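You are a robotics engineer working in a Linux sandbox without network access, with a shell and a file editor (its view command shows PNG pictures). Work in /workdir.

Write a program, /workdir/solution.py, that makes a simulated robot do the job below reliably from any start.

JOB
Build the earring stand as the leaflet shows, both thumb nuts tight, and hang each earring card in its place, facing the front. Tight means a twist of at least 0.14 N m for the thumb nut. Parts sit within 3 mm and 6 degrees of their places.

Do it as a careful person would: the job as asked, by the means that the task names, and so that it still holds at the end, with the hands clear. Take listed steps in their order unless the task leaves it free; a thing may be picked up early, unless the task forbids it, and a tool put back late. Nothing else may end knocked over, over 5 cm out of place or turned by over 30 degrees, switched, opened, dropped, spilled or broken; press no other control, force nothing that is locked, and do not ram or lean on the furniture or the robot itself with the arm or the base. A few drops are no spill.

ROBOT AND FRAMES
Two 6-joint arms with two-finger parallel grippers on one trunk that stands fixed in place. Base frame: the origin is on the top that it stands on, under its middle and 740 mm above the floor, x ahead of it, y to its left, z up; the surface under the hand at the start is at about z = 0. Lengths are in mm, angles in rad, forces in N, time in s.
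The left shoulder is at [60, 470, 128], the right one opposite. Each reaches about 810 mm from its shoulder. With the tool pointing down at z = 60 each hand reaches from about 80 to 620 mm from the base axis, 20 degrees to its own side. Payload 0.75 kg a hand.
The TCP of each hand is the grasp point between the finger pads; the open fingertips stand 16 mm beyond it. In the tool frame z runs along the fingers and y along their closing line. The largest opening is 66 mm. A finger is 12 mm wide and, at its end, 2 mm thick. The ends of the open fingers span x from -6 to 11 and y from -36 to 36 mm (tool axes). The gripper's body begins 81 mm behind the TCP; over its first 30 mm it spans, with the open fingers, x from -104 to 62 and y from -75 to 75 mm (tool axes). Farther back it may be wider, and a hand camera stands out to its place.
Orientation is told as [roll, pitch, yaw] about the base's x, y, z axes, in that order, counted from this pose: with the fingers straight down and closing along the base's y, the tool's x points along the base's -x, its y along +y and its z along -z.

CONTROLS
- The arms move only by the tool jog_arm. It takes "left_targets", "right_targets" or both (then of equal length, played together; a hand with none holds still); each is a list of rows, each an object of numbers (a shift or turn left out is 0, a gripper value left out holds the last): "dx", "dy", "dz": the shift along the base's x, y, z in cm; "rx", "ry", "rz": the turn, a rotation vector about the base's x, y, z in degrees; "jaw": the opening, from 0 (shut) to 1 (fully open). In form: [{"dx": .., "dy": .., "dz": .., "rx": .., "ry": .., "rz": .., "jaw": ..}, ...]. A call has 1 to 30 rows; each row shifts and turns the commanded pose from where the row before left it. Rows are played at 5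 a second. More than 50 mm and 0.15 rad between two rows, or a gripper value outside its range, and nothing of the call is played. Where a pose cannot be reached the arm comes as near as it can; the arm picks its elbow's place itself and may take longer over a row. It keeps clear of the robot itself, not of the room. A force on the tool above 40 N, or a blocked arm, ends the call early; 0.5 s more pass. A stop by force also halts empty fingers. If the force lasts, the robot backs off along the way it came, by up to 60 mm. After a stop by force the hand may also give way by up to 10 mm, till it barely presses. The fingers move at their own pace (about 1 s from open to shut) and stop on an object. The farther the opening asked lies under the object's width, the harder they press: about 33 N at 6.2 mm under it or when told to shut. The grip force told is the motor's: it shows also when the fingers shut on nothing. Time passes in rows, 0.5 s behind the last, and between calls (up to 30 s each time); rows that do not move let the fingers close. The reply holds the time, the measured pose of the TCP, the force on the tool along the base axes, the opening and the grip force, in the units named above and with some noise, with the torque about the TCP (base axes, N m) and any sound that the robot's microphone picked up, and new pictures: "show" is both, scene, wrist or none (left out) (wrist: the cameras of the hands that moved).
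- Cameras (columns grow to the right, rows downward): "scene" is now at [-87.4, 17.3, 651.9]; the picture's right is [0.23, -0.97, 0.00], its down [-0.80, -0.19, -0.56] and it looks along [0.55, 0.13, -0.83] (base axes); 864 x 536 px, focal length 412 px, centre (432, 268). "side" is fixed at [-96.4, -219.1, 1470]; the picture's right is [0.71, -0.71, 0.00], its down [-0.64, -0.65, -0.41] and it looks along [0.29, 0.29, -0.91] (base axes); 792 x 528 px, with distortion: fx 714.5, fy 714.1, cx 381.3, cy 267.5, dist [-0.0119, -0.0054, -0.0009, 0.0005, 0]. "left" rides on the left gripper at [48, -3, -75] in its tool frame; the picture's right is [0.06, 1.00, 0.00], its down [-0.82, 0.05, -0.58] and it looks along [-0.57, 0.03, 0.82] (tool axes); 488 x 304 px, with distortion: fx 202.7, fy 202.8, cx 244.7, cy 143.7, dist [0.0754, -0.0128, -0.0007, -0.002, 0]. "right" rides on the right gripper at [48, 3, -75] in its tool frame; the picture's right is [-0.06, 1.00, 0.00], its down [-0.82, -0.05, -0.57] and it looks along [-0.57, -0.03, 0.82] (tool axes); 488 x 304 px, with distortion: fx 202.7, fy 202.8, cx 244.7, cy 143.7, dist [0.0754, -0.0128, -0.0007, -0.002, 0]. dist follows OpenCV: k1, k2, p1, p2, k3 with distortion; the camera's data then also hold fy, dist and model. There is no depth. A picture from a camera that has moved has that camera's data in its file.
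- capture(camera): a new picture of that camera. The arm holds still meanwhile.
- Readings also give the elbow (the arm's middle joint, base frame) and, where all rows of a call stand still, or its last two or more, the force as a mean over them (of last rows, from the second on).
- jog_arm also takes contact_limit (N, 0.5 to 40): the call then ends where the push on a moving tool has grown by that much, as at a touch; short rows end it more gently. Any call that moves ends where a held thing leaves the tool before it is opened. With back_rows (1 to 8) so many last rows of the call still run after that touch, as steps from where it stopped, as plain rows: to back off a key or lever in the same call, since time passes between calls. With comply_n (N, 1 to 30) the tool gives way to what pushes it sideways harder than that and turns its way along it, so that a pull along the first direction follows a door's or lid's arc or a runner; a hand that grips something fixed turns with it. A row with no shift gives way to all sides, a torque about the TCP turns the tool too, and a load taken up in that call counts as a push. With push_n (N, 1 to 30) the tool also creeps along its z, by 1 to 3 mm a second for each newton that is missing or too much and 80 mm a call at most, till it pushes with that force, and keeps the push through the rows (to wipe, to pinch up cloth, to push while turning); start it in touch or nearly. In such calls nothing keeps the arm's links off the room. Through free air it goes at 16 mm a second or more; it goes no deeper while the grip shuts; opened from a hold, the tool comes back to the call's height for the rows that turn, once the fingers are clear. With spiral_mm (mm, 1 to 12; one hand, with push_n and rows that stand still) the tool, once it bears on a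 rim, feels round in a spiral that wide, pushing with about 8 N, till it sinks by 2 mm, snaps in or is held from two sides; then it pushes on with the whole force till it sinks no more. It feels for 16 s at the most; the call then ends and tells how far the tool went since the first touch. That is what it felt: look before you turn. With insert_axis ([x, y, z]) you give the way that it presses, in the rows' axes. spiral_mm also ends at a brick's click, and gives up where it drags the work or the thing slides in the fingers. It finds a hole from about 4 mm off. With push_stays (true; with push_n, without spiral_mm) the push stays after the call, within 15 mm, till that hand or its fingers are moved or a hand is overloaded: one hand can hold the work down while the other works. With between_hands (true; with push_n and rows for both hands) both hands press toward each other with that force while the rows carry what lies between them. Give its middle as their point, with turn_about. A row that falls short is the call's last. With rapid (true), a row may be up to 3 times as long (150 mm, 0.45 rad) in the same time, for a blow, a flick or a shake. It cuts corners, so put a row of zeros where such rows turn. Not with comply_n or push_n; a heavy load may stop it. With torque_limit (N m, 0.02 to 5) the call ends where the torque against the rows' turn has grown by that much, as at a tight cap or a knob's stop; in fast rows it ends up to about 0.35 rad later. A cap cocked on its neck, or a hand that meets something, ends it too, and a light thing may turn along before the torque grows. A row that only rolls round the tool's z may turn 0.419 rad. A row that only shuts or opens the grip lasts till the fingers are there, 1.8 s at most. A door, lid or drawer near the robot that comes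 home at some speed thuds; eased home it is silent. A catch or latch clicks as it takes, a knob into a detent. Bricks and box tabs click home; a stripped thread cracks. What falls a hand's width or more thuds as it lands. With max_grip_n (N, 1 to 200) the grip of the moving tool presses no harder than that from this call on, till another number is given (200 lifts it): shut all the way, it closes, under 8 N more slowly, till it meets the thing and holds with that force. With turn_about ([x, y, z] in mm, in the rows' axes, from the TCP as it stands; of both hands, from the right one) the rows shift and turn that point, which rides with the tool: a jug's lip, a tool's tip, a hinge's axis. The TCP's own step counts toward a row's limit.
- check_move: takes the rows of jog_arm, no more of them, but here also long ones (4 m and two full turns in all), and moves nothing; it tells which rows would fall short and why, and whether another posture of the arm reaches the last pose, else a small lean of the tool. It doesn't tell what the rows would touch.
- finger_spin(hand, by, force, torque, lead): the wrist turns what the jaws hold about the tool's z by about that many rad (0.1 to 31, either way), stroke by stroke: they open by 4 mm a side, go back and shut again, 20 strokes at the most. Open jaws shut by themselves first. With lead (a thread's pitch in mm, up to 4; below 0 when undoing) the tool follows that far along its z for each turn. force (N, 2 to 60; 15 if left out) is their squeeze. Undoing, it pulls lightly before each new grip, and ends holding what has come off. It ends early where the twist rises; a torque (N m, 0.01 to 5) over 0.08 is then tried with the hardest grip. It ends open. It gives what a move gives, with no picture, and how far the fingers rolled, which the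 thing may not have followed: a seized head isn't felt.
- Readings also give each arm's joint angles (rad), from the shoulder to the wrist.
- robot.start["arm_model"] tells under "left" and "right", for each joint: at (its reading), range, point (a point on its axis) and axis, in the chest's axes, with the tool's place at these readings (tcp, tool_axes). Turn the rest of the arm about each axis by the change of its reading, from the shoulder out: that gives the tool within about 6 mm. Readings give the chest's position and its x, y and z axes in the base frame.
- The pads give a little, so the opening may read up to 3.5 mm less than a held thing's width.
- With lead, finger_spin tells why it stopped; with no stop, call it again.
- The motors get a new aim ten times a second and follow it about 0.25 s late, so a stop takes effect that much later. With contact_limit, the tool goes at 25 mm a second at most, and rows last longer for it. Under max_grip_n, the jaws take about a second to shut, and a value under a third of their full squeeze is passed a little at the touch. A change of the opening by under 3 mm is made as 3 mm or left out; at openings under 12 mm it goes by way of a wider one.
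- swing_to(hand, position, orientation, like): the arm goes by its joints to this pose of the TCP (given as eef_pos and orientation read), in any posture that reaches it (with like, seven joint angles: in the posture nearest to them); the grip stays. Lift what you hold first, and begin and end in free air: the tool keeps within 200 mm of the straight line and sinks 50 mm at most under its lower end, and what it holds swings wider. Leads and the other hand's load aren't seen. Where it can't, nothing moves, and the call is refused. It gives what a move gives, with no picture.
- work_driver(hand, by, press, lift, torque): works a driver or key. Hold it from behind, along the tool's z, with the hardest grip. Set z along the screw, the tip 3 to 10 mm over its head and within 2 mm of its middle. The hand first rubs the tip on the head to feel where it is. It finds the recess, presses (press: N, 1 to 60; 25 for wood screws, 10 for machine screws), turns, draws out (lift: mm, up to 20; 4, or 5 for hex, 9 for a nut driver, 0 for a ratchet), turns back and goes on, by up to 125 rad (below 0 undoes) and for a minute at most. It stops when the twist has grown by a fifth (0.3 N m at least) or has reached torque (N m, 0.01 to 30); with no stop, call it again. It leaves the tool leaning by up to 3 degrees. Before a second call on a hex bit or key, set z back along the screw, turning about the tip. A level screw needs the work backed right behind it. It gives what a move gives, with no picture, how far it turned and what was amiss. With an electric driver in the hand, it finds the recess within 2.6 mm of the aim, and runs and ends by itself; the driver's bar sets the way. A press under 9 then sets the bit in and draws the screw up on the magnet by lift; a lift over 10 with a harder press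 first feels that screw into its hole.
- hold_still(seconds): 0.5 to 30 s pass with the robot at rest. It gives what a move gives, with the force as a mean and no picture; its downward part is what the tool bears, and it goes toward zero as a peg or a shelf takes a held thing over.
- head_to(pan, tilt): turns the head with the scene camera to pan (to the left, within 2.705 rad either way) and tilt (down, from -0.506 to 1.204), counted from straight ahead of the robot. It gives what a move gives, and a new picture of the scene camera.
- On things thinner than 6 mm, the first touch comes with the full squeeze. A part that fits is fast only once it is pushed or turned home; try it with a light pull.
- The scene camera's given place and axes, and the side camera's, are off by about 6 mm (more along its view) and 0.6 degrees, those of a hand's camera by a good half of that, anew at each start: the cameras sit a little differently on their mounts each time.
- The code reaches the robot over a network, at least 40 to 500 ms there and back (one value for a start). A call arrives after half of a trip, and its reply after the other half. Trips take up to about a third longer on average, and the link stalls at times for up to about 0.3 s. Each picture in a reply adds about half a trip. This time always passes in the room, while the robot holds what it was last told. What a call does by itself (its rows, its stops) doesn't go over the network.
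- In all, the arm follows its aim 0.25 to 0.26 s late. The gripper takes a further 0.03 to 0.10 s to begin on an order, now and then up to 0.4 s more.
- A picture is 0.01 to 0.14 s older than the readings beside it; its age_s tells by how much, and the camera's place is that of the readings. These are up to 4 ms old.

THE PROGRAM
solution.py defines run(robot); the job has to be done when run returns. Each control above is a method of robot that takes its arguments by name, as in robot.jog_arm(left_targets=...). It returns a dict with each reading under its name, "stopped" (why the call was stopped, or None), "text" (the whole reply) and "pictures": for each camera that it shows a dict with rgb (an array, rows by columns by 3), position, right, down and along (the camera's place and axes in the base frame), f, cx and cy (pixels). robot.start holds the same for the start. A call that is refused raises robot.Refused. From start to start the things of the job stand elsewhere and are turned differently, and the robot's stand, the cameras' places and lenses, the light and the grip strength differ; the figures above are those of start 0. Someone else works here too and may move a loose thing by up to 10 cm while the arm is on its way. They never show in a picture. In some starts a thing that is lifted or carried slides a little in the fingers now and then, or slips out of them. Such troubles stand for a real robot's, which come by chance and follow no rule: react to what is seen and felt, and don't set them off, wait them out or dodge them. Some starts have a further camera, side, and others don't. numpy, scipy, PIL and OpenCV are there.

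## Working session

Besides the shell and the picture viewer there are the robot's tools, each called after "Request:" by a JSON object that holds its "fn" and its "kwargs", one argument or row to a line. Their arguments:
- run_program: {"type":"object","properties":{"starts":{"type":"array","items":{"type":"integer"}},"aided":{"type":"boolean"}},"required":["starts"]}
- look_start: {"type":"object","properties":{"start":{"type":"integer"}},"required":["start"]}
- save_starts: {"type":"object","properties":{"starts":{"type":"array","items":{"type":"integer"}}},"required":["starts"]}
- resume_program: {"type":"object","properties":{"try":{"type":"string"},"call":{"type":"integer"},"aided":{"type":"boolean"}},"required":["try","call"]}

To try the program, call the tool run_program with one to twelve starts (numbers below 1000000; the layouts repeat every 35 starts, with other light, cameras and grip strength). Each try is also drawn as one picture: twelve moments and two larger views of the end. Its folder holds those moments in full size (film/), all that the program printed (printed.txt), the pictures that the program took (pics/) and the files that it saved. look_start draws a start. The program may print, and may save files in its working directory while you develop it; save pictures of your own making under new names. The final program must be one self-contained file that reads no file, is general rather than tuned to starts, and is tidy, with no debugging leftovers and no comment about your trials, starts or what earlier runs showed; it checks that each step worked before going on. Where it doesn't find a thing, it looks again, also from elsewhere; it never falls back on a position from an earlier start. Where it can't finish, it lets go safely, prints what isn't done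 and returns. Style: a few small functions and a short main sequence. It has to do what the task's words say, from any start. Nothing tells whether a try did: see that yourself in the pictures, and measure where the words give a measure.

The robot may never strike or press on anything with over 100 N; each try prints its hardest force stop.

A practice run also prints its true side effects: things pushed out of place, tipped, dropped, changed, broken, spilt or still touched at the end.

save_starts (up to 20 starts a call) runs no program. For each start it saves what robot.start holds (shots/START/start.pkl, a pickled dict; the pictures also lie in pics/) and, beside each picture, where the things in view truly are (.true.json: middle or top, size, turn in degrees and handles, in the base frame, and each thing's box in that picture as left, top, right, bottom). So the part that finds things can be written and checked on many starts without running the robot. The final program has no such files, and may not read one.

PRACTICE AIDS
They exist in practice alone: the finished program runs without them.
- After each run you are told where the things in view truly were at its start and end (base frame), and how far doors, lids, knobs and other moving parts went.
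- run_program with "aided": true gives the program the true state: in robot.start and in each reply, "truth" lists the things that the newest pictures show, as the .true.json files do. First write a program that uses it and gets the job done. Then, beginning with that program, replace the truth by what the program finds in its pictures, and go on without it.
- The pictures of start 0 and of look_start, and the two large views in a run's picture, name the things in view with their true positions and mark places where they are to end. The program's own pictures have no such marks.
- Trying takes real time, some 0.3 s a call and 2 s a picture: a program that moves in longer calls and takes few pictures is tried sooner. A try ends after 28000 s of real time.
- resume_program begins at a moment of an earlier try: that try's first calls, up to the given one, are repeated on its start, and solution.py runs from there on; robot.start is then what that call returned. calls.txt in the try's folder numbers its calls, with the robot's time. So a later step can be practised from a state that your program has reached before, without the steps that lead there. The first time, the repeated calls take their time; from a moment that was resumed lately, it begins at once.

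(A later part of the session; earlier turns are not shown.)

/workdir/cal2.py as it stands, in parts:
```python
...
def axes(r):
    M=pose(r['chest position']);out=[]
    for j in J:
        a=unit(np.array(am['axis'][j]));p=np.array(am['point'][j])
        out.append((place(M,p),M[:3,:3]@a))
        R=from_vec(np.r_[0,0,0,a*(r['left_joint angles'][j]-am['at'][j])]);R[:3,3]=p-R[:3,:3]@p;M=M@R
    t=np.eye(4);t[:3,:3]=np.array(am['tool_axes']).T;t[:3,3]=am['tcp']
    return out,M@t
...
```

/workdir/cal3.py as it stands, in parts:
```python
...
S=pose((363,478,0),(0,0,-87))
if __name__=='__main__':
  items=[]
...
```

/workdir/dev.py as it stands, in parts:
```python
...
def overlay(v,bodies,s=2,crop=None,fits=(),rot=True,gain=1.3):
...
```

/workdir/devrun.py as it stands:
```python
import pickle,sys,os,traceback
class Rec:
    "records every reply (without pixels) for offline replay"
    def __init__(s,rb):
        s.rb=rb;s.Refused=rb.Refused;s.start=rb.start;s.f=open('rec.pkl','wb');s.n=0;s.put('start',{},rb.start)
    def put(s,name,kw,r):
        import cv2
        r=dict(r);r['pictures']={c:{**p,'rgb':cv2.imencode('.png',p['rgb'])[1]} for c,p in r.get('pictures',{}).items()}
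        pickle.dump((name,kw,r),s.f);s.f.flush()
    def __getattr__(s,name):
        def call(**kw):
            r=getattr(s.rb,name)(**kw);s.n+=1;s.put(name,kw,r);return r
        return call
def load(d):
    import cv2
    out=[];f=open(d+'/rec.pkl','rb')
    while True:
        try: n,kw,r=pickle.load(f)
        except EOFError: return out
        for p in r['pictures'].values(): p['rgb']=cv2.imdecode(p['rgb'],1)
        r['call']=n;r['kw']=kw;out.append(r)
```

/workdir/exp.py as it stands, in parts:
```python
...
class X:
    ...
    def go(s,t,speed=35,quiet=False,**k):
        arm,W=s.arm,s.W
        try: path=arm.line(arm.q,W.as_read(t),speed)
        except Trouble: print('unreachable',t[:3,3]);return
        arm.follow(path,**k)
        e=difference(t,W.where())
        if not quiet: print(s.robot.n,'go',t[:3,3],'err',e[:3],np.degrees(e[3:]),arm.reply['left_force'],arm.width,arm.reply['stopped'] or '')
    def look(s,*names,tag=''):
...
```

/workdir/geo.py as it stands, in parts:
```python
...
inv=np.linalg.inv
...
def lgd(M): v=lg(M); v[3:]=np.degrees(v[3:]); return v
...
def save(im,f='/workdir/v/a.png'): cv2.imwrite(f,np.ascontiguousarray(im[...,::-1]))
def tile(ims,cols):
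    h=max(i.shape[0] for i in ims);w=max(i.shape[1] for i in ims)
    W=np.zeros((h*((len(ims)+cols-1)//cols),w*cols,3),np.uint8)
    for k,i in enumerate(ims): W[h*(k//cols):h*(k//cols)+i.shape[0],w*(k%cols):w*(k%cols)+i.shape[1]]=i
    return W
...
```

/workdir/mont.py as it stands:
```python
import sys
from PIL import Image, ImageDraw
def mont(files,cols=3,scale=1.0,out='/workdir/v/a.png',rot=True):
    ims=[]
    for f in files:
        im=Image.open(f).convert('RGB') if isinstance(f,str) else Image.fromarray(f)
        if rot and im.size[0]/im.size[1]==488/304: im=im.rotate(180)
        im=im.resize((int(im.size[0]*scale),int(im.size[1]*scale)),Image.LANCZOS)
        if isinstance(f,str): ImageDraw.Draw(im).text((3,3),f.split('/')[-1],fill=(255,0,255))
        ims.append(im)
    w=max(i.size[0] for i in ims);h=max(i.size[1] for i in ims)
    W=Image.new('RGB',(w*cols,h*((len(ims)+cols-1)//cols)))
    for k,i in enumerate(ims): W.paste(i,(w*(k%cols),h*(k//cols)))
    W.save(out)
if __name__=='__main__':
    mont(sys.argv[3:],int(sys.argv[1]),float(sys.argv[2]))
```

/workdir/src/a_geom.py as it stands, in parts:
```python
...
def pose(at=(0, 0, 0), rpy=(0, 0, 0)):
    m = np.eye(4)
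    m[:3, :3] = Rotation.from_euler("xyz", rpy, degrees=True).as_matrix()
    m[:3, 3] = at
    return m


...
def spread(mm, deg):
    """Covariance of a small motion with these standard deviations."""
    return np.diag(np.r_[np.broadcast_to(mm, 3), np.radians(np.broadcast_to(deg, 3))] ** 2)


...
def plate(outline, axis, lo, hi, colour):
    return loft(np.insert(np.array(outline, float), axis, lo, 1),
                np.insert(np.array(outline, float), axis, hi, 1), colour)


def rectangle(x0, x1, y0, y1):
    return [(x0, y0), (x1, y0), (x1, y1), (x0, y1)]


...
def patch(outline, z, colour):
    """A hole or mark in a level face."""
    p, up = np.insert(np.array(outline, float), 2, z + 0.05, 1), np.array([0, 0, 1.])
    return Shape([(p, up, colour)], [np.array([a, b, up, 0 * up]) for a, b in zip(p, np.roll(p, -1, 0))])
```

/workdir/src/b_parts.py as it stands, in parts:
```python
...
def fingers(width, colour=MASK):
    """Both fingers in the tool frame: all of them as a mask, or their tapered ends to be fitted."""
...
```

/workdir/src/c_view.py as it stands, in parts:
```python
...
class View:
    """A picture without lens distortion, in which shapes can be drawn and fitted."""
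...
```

Request:
{"fn": "run_program", "kwargs": {
  "starts": [0],
  "aided": true
}}

```text
start 0: the program ran to its end; ended at 146 s after 67 calls; force stops 0; side effects: es card01 is still touched; picture: runs/008_start0/film.png
truly, at the start (base frame, mm): earring stand base middle [346.0, 212.0, 18.0], turned -90.0 degrees; stepped side middle [361.0, 518.0, 84.0], turned -87.0 degrees; stepped side middle [363.0, 478.0, 84.0], turned -87.0 degrees; card rail middle [360.0, 364.0, 32.0], turned 3.0 degrees; card rail middle [359.0, 390.0, 32.0], turned 3.0 degrees; card rail middle [358.0, 416.0, 32.0], turned 3.0 degrees; stall sign middle [357.0, 441.0, 45.0], turned 3.0 degrees; earring card middle [436.0, 3.0, 31.0], turned -93.0 degrees; earring card middle [383.0, 62.0, 31.0], turned -93.0 degrees; earring card middle [489.0, -56.0, 31.0], turned -93.0 degrees; earring card middle [378.0, -50.0, 31.0], turned -93.0 degrees; earring card middle [439.0, 59.0, 31.0], turned -93.0 degrees; earring card middle [492.0, 0.0, 31.0], turned -93.0 degrees; earring card middle [433.0, -53.0, 31.0], turned -93.0 degrees; earring card middle [380.0, 6.0, 31.0], turned -93.0 degrees; earring card middle [495.0, 56.0, 31.0], turned -93.0 degrees
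truly, at the end (base frame, mm): earring stand base middle [346.0, 212.0, 18.0], turned -90.0 degrees; stepped side middle [361.0, 518.0, 84.0], turned -87.0 degrees; stepped side middle [363.0, 478.0, 84.0], turned -87.0 degrees; card rail middle [360.0, 364.0, 32.0], turned 3.0 degrees; card rail middle [359.0, 390.0, 32.0], turned 3.0 degrees; card rail middle [358.0, 416.0, 32.0], turned 3.0 degrees; stall sign middle [357.0, 441.0, 45.0], turned 3.0 degrees; earring card middle [426.0, 23.0, 42.0], turned -92.0 degrees; earring card middle [298.0, 97.0, 194.0], turned 90.0 degrees; earring card middle [479.0, -73.0, 21.0], turned 87.0 degrees; earring card middle [370.0, -23.0, 33.0], turned -93.0 degrees; earring card middle [432.0, 55.0, 48.0], turned -100.0 degrees; earring card middle [481.0, -12.0, 35.0], turned -65.0 degrees; earring card middle [426.0, -26.0, 33.0], turned -93.0 degrees; earring card middle [373.0, 32.0, 39.0], turned -93.0 degrees; earring card middle [486.0, 39.0, 40.0], turned -113.0 degrees
2     tool 110 0.89 [0. 0. 0.]
2     stand 84 0.9 [ -2.88 -12.46   2.8 ]
4     tool 98 0.91 [-0.    0.04 -0.16]
4     stand 95 0.94 [ 0.56  1.12 -0.49]
6     stand 84 0.93 [-0.47  1.26  0.9 ]
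8     stand 2 0.0 [0. 0. 0.]
10     stand 0 0.0 [0. 0. 0.]
14     stand 94 0.86 [0.76 0.37 0.54]
20     stand 0 0.0 [0. 0. 0.]
23     stand 69 0.7 [ 1.18 -1.73 -1.6 ]
25     stand 124 0.74 [-3.48 -1.43 -0.87]
36     stand 0 0.0 [0. 0. 0.]
38     stand 13 0.86 [1.87 2.17 0.92]
40     stand 0 0.0 [0. 0. 0.]
42 go [383.79  58.01  83.  ] err [ 1.   -0.72  2.08] [-0.28 -0.08  0.34] [-1.3, 1.8, 0.7] 28.1 
43     stand 0 0.0 [0. 0. 0.]
44 go [383.79  58.01  63.  ] err [ 0.39 -0.18 -0.06] [0.   0.26 0.07] [0.6, -1.6, 0.1] 28.1 
10.5 33.1
48 go [383.79  58.01 123.  ] err [-0.51  0.66 10.86] [-1.01 -0.55  0.  ] [0.8, -0.9, -3.4] 9.4 
51 go [300. 100. 230.] err [ 1.94  0.12 -1.43] [-0.25  0.21  0.08] [2.7, -2.6, 1.5] 9.4 
52     stand 62 0.56 [-0.37 -0.75 -0.29]
```

```bash
cd /workdir; python mont.py 4 1.0 $(ls runs/008_start0/pics/*_left.png | tail -n +5 | head -24) && echo ok
```

```text
ok
```

View /workdir/v/a.png

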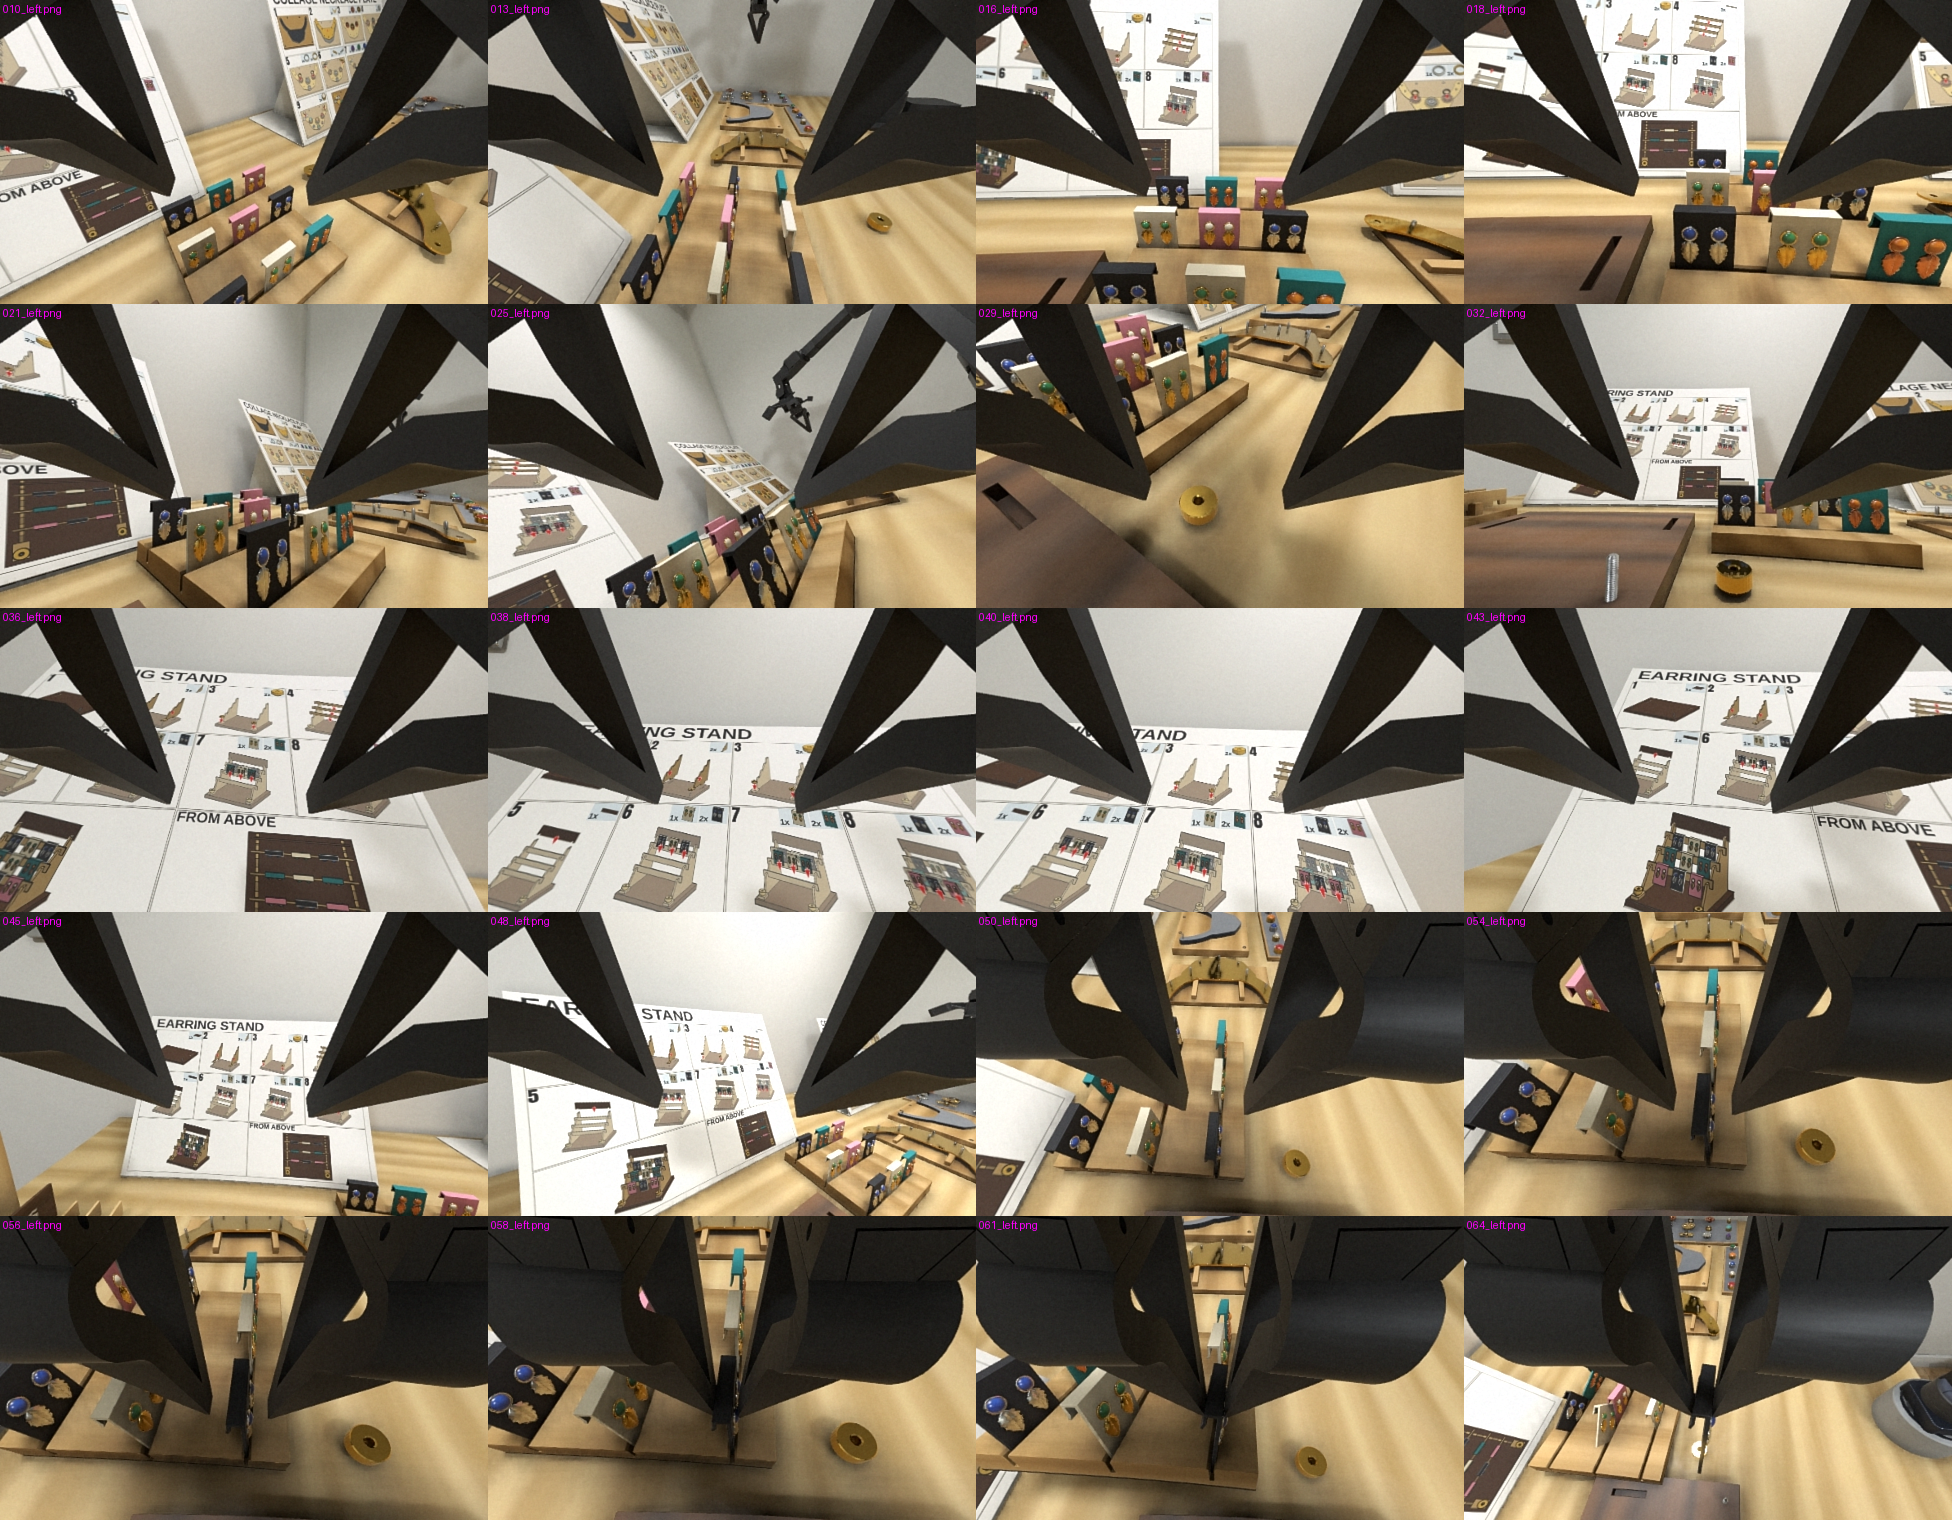

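```bash
cd /workdir; python mont.py 3 1.3 $(ls runs/008_start0/pics/*_right.png | tail -n +2) && echo ok; python - <<'E'
import sys; sys.path.insert(0,'/workdir')
from dev import *
from devrun import load
L=load('runs/008_start0')
for i,r in enumerate(L[:53]):
    if r['call']=='jog_arm': print(i,len(r['kw'].get('left_targets',[])),r['left_eef_pos'],np.degrees(r['left_joint angles']).round(),r['left_force'],r['text'][:150].replace('\n',' ') if 'short' in r['text'] or r['stopped'] else '')
print(L[19]['text'])
E
```

```text
ok
1 9 [324.7, 212.6, 173.6] [44.  3.  0. 97.  0. 81. 44.] [-1.9, 2.1, -1.2] 
3 14 [336.3, 203.9, 141.6] [ 47.  10.   0.  94.  -6.  82. 105.] [-1.2, 1.9, -1.1] 
5 30 [342.3, 246.9, 150.2] [ 36.   3.   0. 101.   4.  78. -48.] [1.7, -1.2, -0.1] 
7 14 [382.0, 65.1, 176.2] [54. 21.  0. 72. -7. 71. 12.] [-2.4, 2.9, -1.6] 
9 16 [438.7, 78.3, 141.0] [ 39.  30.   0.  66.  21.  72. -59.] [-2.9, 2.7, -1.2] 
11 25 [384.1, 18.3, 128.3] [ 64.  34.   0.  63. -29.  74.  64.] [0.6, -1.5, 1.3] 
13 8 [377.3, 76.6, 88.7] [ 63.  25.   0.  89. -38.  58.  76.] [1.2, -3.2, -0.3] 
15 22 [395.8, 89.2, 94.9] [  49.   12.    0.  122. -176.   14.  171.] [2.0, -2.5, -2.0] time: 32.3 left_eef_pos: [395.8, 89.2, 94.9] left_orientation: [0.166, -1.025, -1.028] left_force: [2.0, -2.5, -2.0] left_torque: [-0.03, -0.03, -0.01
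17 30 [393.8, 93.0, 92.3] [  49.   12.    0.  124. -176.   16.  165.] [1.3, -1.2, -0.7] time: 33.6 left_eef_pos: [393.8, 93.0, 92.3] left_orientation: [0.346, -1.011, -1.232] left_force: [1.3, -1.2, -0.7] left_torque: [0.0, 0.05, 0.02] le
18 30 [393.0, 90.0, 99.6] [  50.   13.    0.  126. -175.   24.  156.] [-0.3, 0.6, 1.5] time: 34.8 left_eef_pos: [393.0, 90.0, 99.6] left_orientation: [0.667, -1.014, -1.576] left_force: [-0.3, 0.6, 1.5] left_torque: [0.0, 0.0, 0.0] left_
19 19 [384.5, 82.7, 100.5] [  51.   14.    0.  127. -176.   30.  148.] [0.0, -0.7, 1.6] time: 36.4 left_eef_pos: [384.5, 82.7, 100.5] left_orientation: [0.899, -0.955, -1.843] left_force: [0.0, -0.7, 1.6] left_torque: [0.02, 0.04, -0.01] 
21 30 [309.4, 82.9, 47.9] [ 61.  23.   0.  94. -12.  58.   9.] [-0.6, -0.6, -1.5] 
22 4 [302.8, 83.2, 44.3] [58. 23.  0. 95.  0. 57. -6.] [0.4, -1.8, -0.4] 
24 25 [285.9, 100.0, 79.0] [ 81.  22.   0. 109. -65.  67. 118.] [0.9, -3.5, -0.9] 
26 15 [380.6, 113.1, 214.7] [ 55.  18.   0.  70. -17.  84.  55.] [0.0, -1.7, 0.3] 
27 15 [514.0, 172.0, 118.0] [ 48.  22.   0. 102. -82.  43. 106.] [-0.2, -1.0, 1.4] 
29 6 [531.2, 223.5, 180.3] [ 42.  13.   0. 105. -83.  42.  99.] [1.9, -2.0, -1.0] 
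31 6 [531.3, 154.8, 183.2] [ 49.  21.   0.  92. -76.  48.  94.] [-1.8, 2.6, -0.1] 
33 9 [509.5, 310.8, 115.2] [  32.    9.    0.  124. -103.   32.  121.] [1.8, -1.9, -1.1] 
35 15 [345.8, 232.0, 237.7] [ 58. -11.   0. 109. -38.  67.  67.] [0.6, -0.2, -2.5] 
37 21 [388.0, 319.5, 221.9] [ 16. -20.   0. 120.  22.  49. -37.] [1.2, -0.6, 0.3] 
39 15 [388.2, 74.7, 136.0] [ 50.  36.   0.  53.   1.  94. -45.] [-3.1, 3.3, -0.4] 
41 5 [389.9, 75.1, 80.4] [ 50.  37.   0.  62.   1.  83. -46.] [-0.5, -0.7, 1.6] 
42 2 [388.4, 73.8, 79.6] [ 50.  37.   0.  62.   0.  83. -45.] [-1.3, 1.8, 0.7] 
44 6 [389.1, 73.3, 61.7] [ 50.  38.   0.  65.   0.  80. -45.] [0.6, -1.6, 0.1] 
46 2 [388.3, 74.0, 59.9] [ 50.  38.   0.  65.   0.  80. -45.] [-1.2, 0.8, 3.5] 
48 10 [390.0, 72.5, 111.0] [ 50.  38.   0.  56.   0.  90. -45.] [0.8, -0.9, -3.4] 
50 8 [307.6, 107.6, 239.9] [ 56.  17.   0.  64.  -0. 100. -37.] [1.5, -2.1, 0.7] 
51 2 [303.7, 112.4, 229.3] [ 56.  17.   0.  67.  -0.  99. -36.] [2.7, -2.6, 1.5] 
time: 36.4
left_eef_pos: [384.5, 82.7, 100.5]
left_orientation: [0.899, -0.955, -1.843]
left_force: [0.0, -0.7, 1.6]
left_torque: [0.02, 0.04, -0.01]
left_grip_width: 65.9
left_finger_force: 0.1
left_joint angles: [0.888, 0.241, 0.0, 2.217, -3.068, 0.518, 2.585]
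left_elbow: [142.0, 369.0, 404.9]
left hand out of reach, approached as far as the arm can: row 5 (row 5: joint 4 at its end (1 is at the shoulder); short by 1.0 mm and 0.07 rad)
right_eef_pos: [400.4, -593.9, 196.7]
right_orientation: [0.01, 0.026, -0.005]
right_force: [-0.1, 0.4, 0.6]
right_torque: [0.04, 0.02, 0.02]
right_grip_width: 65.9
right_finger_force: 0.1
right_joint angles: [-0.349, 0.033, 0.0, 1.637, 0.0, 1.501, -0.346]
right_elbow: [124.9, -493.9, 425.9]
left joints allow a turn about the tool's z of: [5.585, -0.349]
chest position: [-0.1, 0.1, 128.0]
chest axes: [[1.0, 0.0, 0.0], [0.0, 1.0, 0.0], [0.0, 0.0, 1.0]]
head pan, tilt: [0.234, 0.972]
```

View /workdir/v/a.png

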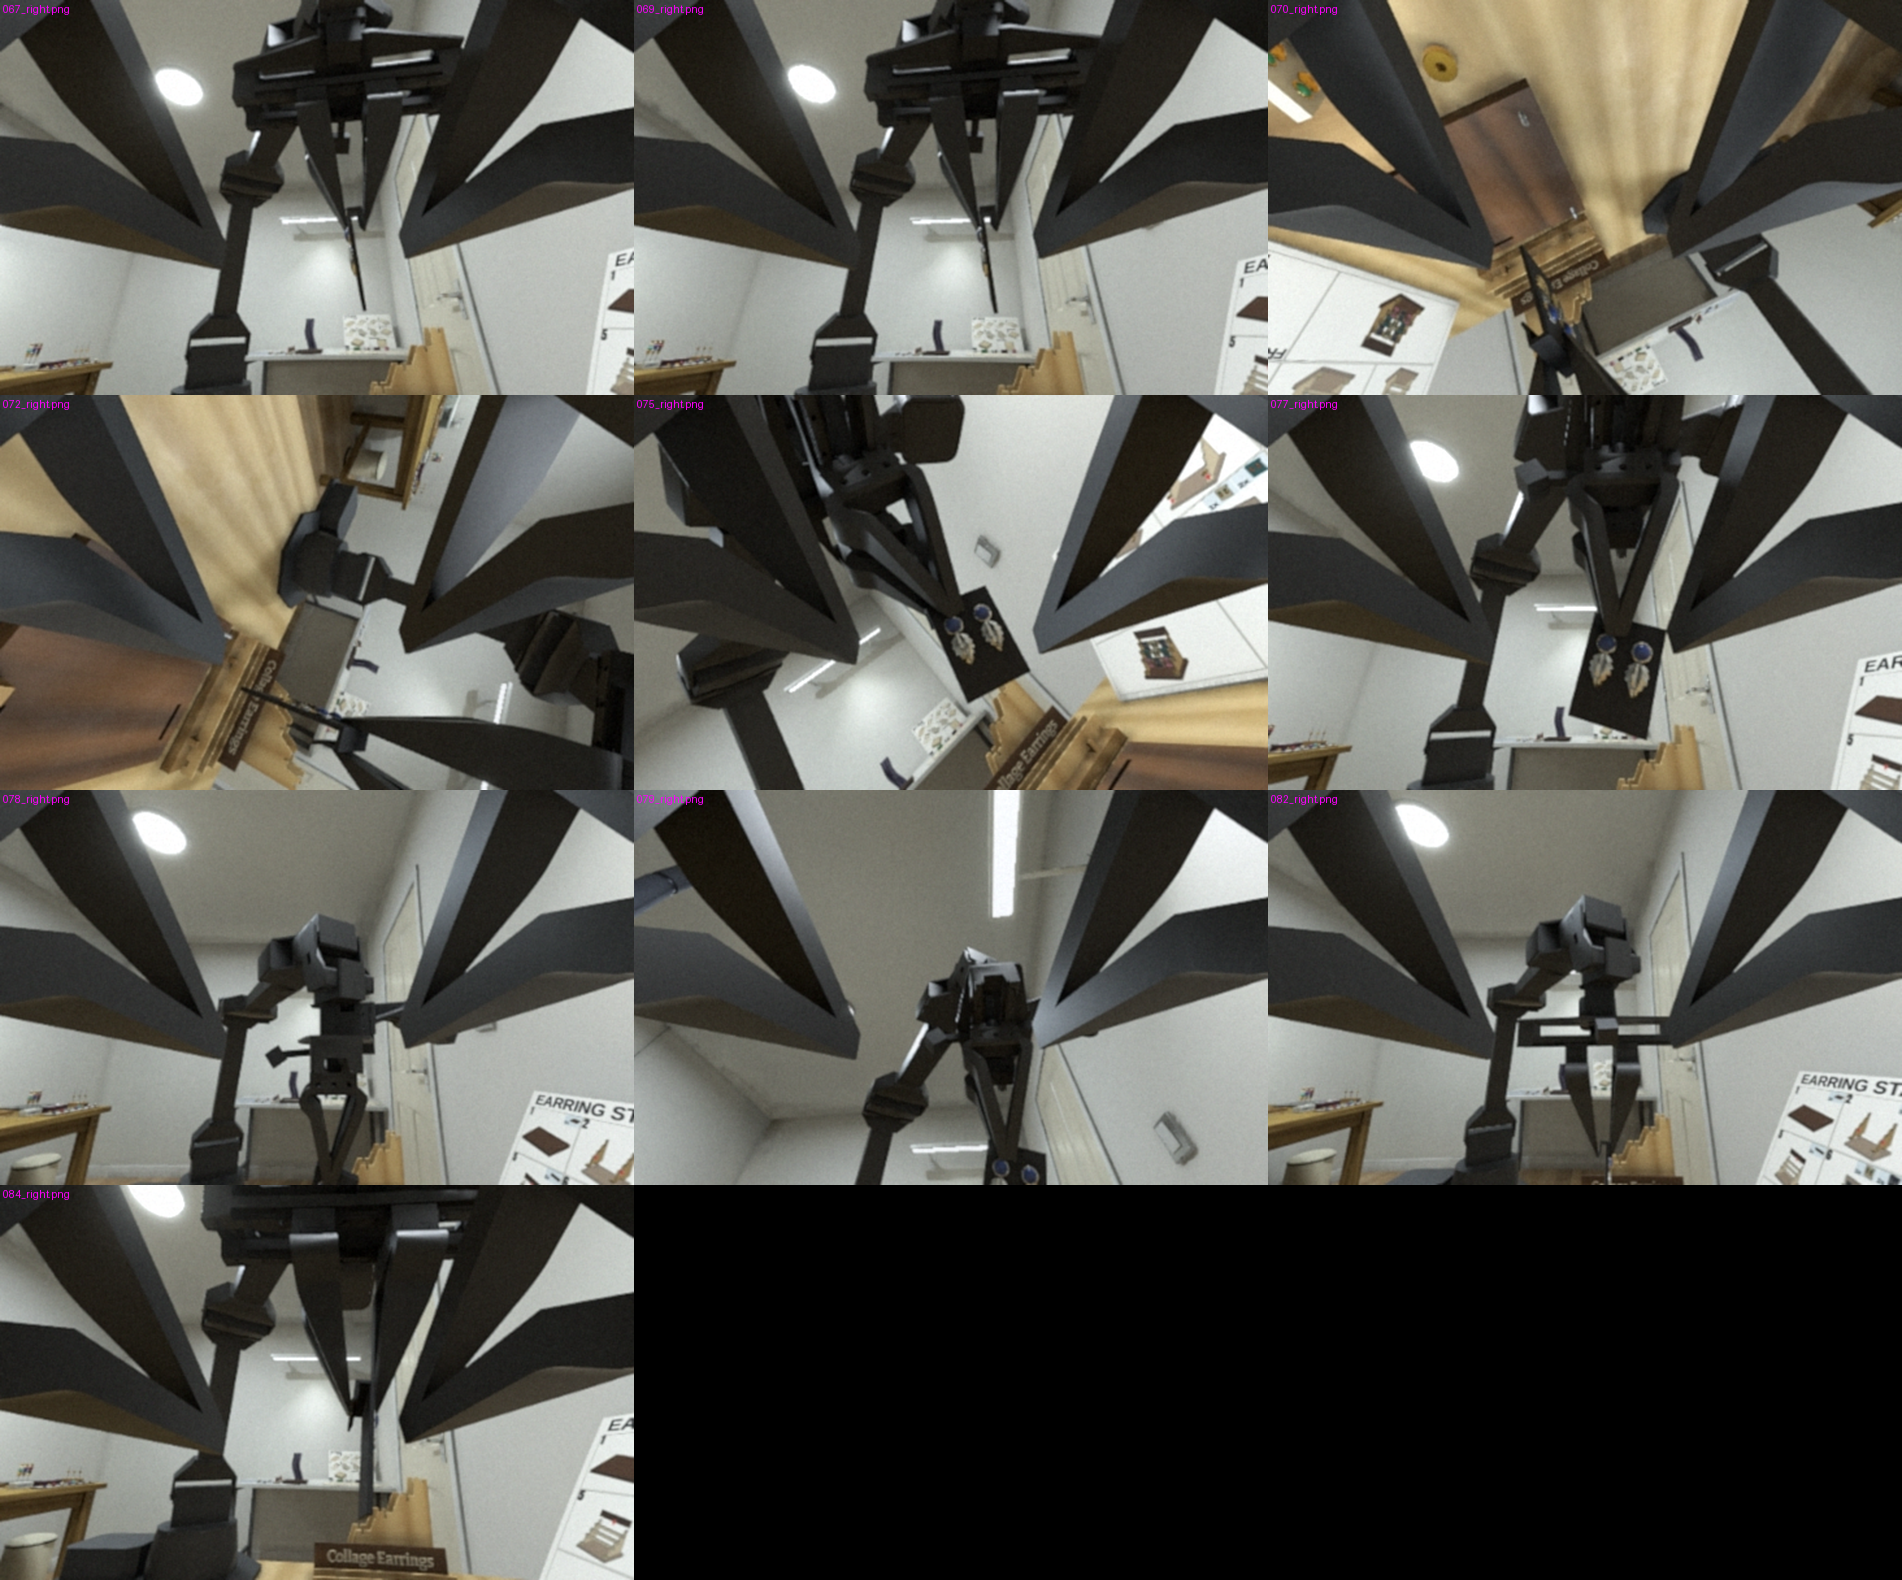

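```bash
cd /workdir; cat > zoom.py <<'E'
import sys; sys.path.insert(0,'/workdir')
from geo import *
from PIL import Image
def crop(f,box,s,g=1.,gamma=1.):
    im=Image.open(f).convert('RGB')
    if im.size[0]==488: im=im.rotate(180)
    im=np.array(im)[box[1]:box[3],box[0]:box[2]]
    return cv2.resize(np.clip(255*(im/255)**gamma*g,0,255).astype(np.uint8),None,fx=s,fy=s,interpolation=cv2.INTER_CUBIC)
E
python - <<'E'
from zoom import *
P='runs/008_start0/pics/'
save(tile([crop(P+'067_right.png',(245,150,305,245),7,1,.6),crop(P+'084_right.png',(245,140,305,235),7,1,.6),crop(P+'064_left.png',(205,165,265,260),7,1,.6),crop(P+'056_left.png',(215,175,275,270),7,1,.6),
crop(P+'056_left.png',(215,30,275,125),7,1,.8),crop(P+'056_left.png',(95,160,155,255),7,1,.8),crop(P+'029_left.png',(192,150,252,245),7,1,.8),crop(P+'032_left.png',(240,209,300,304),7,1,.7)],4))
E
echo ok
```

```text
ok
```

View /workdir/v/a.png

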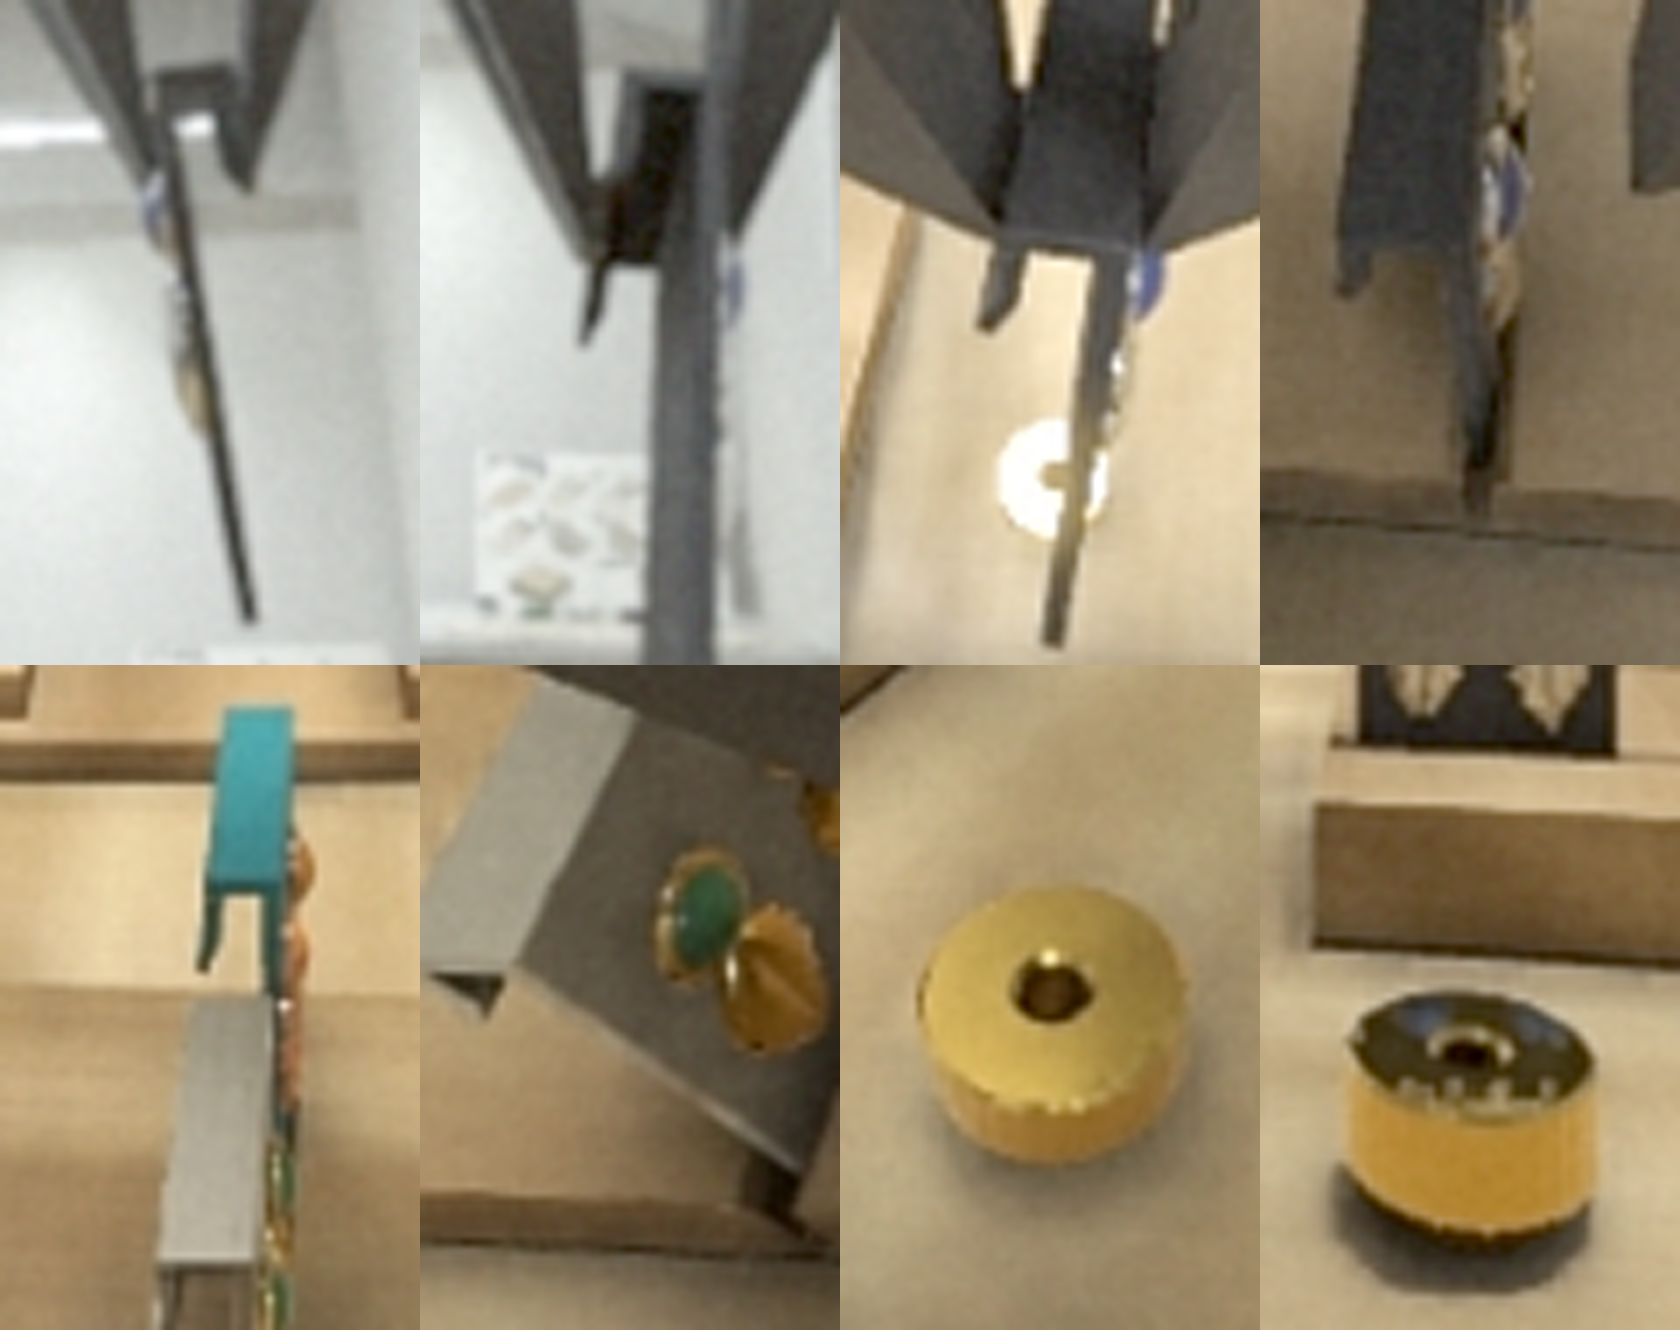

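```bash
cd /workdir
cat > cal5.py <<'E'
from dev import *
from devrun import load
L=load('runs/008_start0');S=pickle.load(open('runs/008_start0/shots.pkl','rb'))
V={}
for n,tag,cam,tl,w in S:
    v=View(L[n]['pictures']['left']);v.pose=cam;v.F=[(fingers(w),inv(cam)@tl)];V[n]=v
COL=dict(k=(35,35,40),c=(200,195,165),t=(20,135,140),p=(215,130,165))
def card(col,t=1.5,g=4.5,fl=7,fe=10,fo=1.2,h=50,w=18):
    out=[(0,0),(t,0),(t,h-t),(t+g,h-t),(t+g,h-fl),(t+g+fo,h-fe),(2*t+g+fo-.6,h-fe),(2*t+g,h-fl),(2*t+g,h),(0,h)]
    return plate(out,0,-w,w,col)
def tray(X=84,y0=-75,y1=75,H=18,sw=1.3,cy=-.75,cz=6,p=56,px=56,**k):
    s=box(-X,X,y0,y1,0,H,(180,140,85))
    for j,row in enumerate(('kct','cpk','ktp')):
        s+=patch(rectangle(-X,X,(j-1)*p-sw,(j-1)*p+sw),H,HOLE)
        for i,c in enumerate(row): s+=card(COL[c],**k).at(pose(((i-1)*px,(j-1)*p+cy,cz)))
    return s
if __name__=='__main__':
    print(list(V))
    T=pose((435,3,0),(0,0,-93));sh=tray();ims=[]
    for n in (8,10,12,14,23,40,43,45):
        v=V[n];f=Fit(v,sh,inv(v.pose)@T,spread(5,1.5),v.F);print(n,f.count,f.share,lgd(inv(T)@v.pose@f.pose))
        ims.append(overlay(v,[(sh,f.pose),*v.F],2,(80,80,420,304)))
    save(tile(ims,3))
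E
python cal5.py
```

```text
[2, 4, 6, 8, 10, 12, 14, 16, 20, 23, 25, 28, 30, 32, 34, 36, 38, 40, 43, 45, 47, 49, 52]
8 458 0.6013033102920406 [ 2.04 -4.32  3.94 -1.69 -0.84  0.22]
10 419 0.6058506048829262 [ 3.64 -4.28  4.19 -1.76  0.93  0.28]
12 445 0.729923680312604 [ 2.82 -2.67  5.13 -0.57 -0.64  0.34]
14 444 0.600086862950841 [ 0.97 -0.73  5.26 -0.1  -0.6   0.08]
23 317 0.5676575001887124 [-3.4  -4.78  4.65 -0.65  0.2   0.35]
40 390 0.5090221333965729 [ 7.97 -4.39  5.9  -3.06  0.54 -0.25]
43 450 0.520006040303219 [ 8.76 -1.6   2.2  -0.45  1.19 -0.26]
45 462 0.5175827491884898 [ 9.08 -2.43  0.09 -1.3   1.53 -0.42]
```

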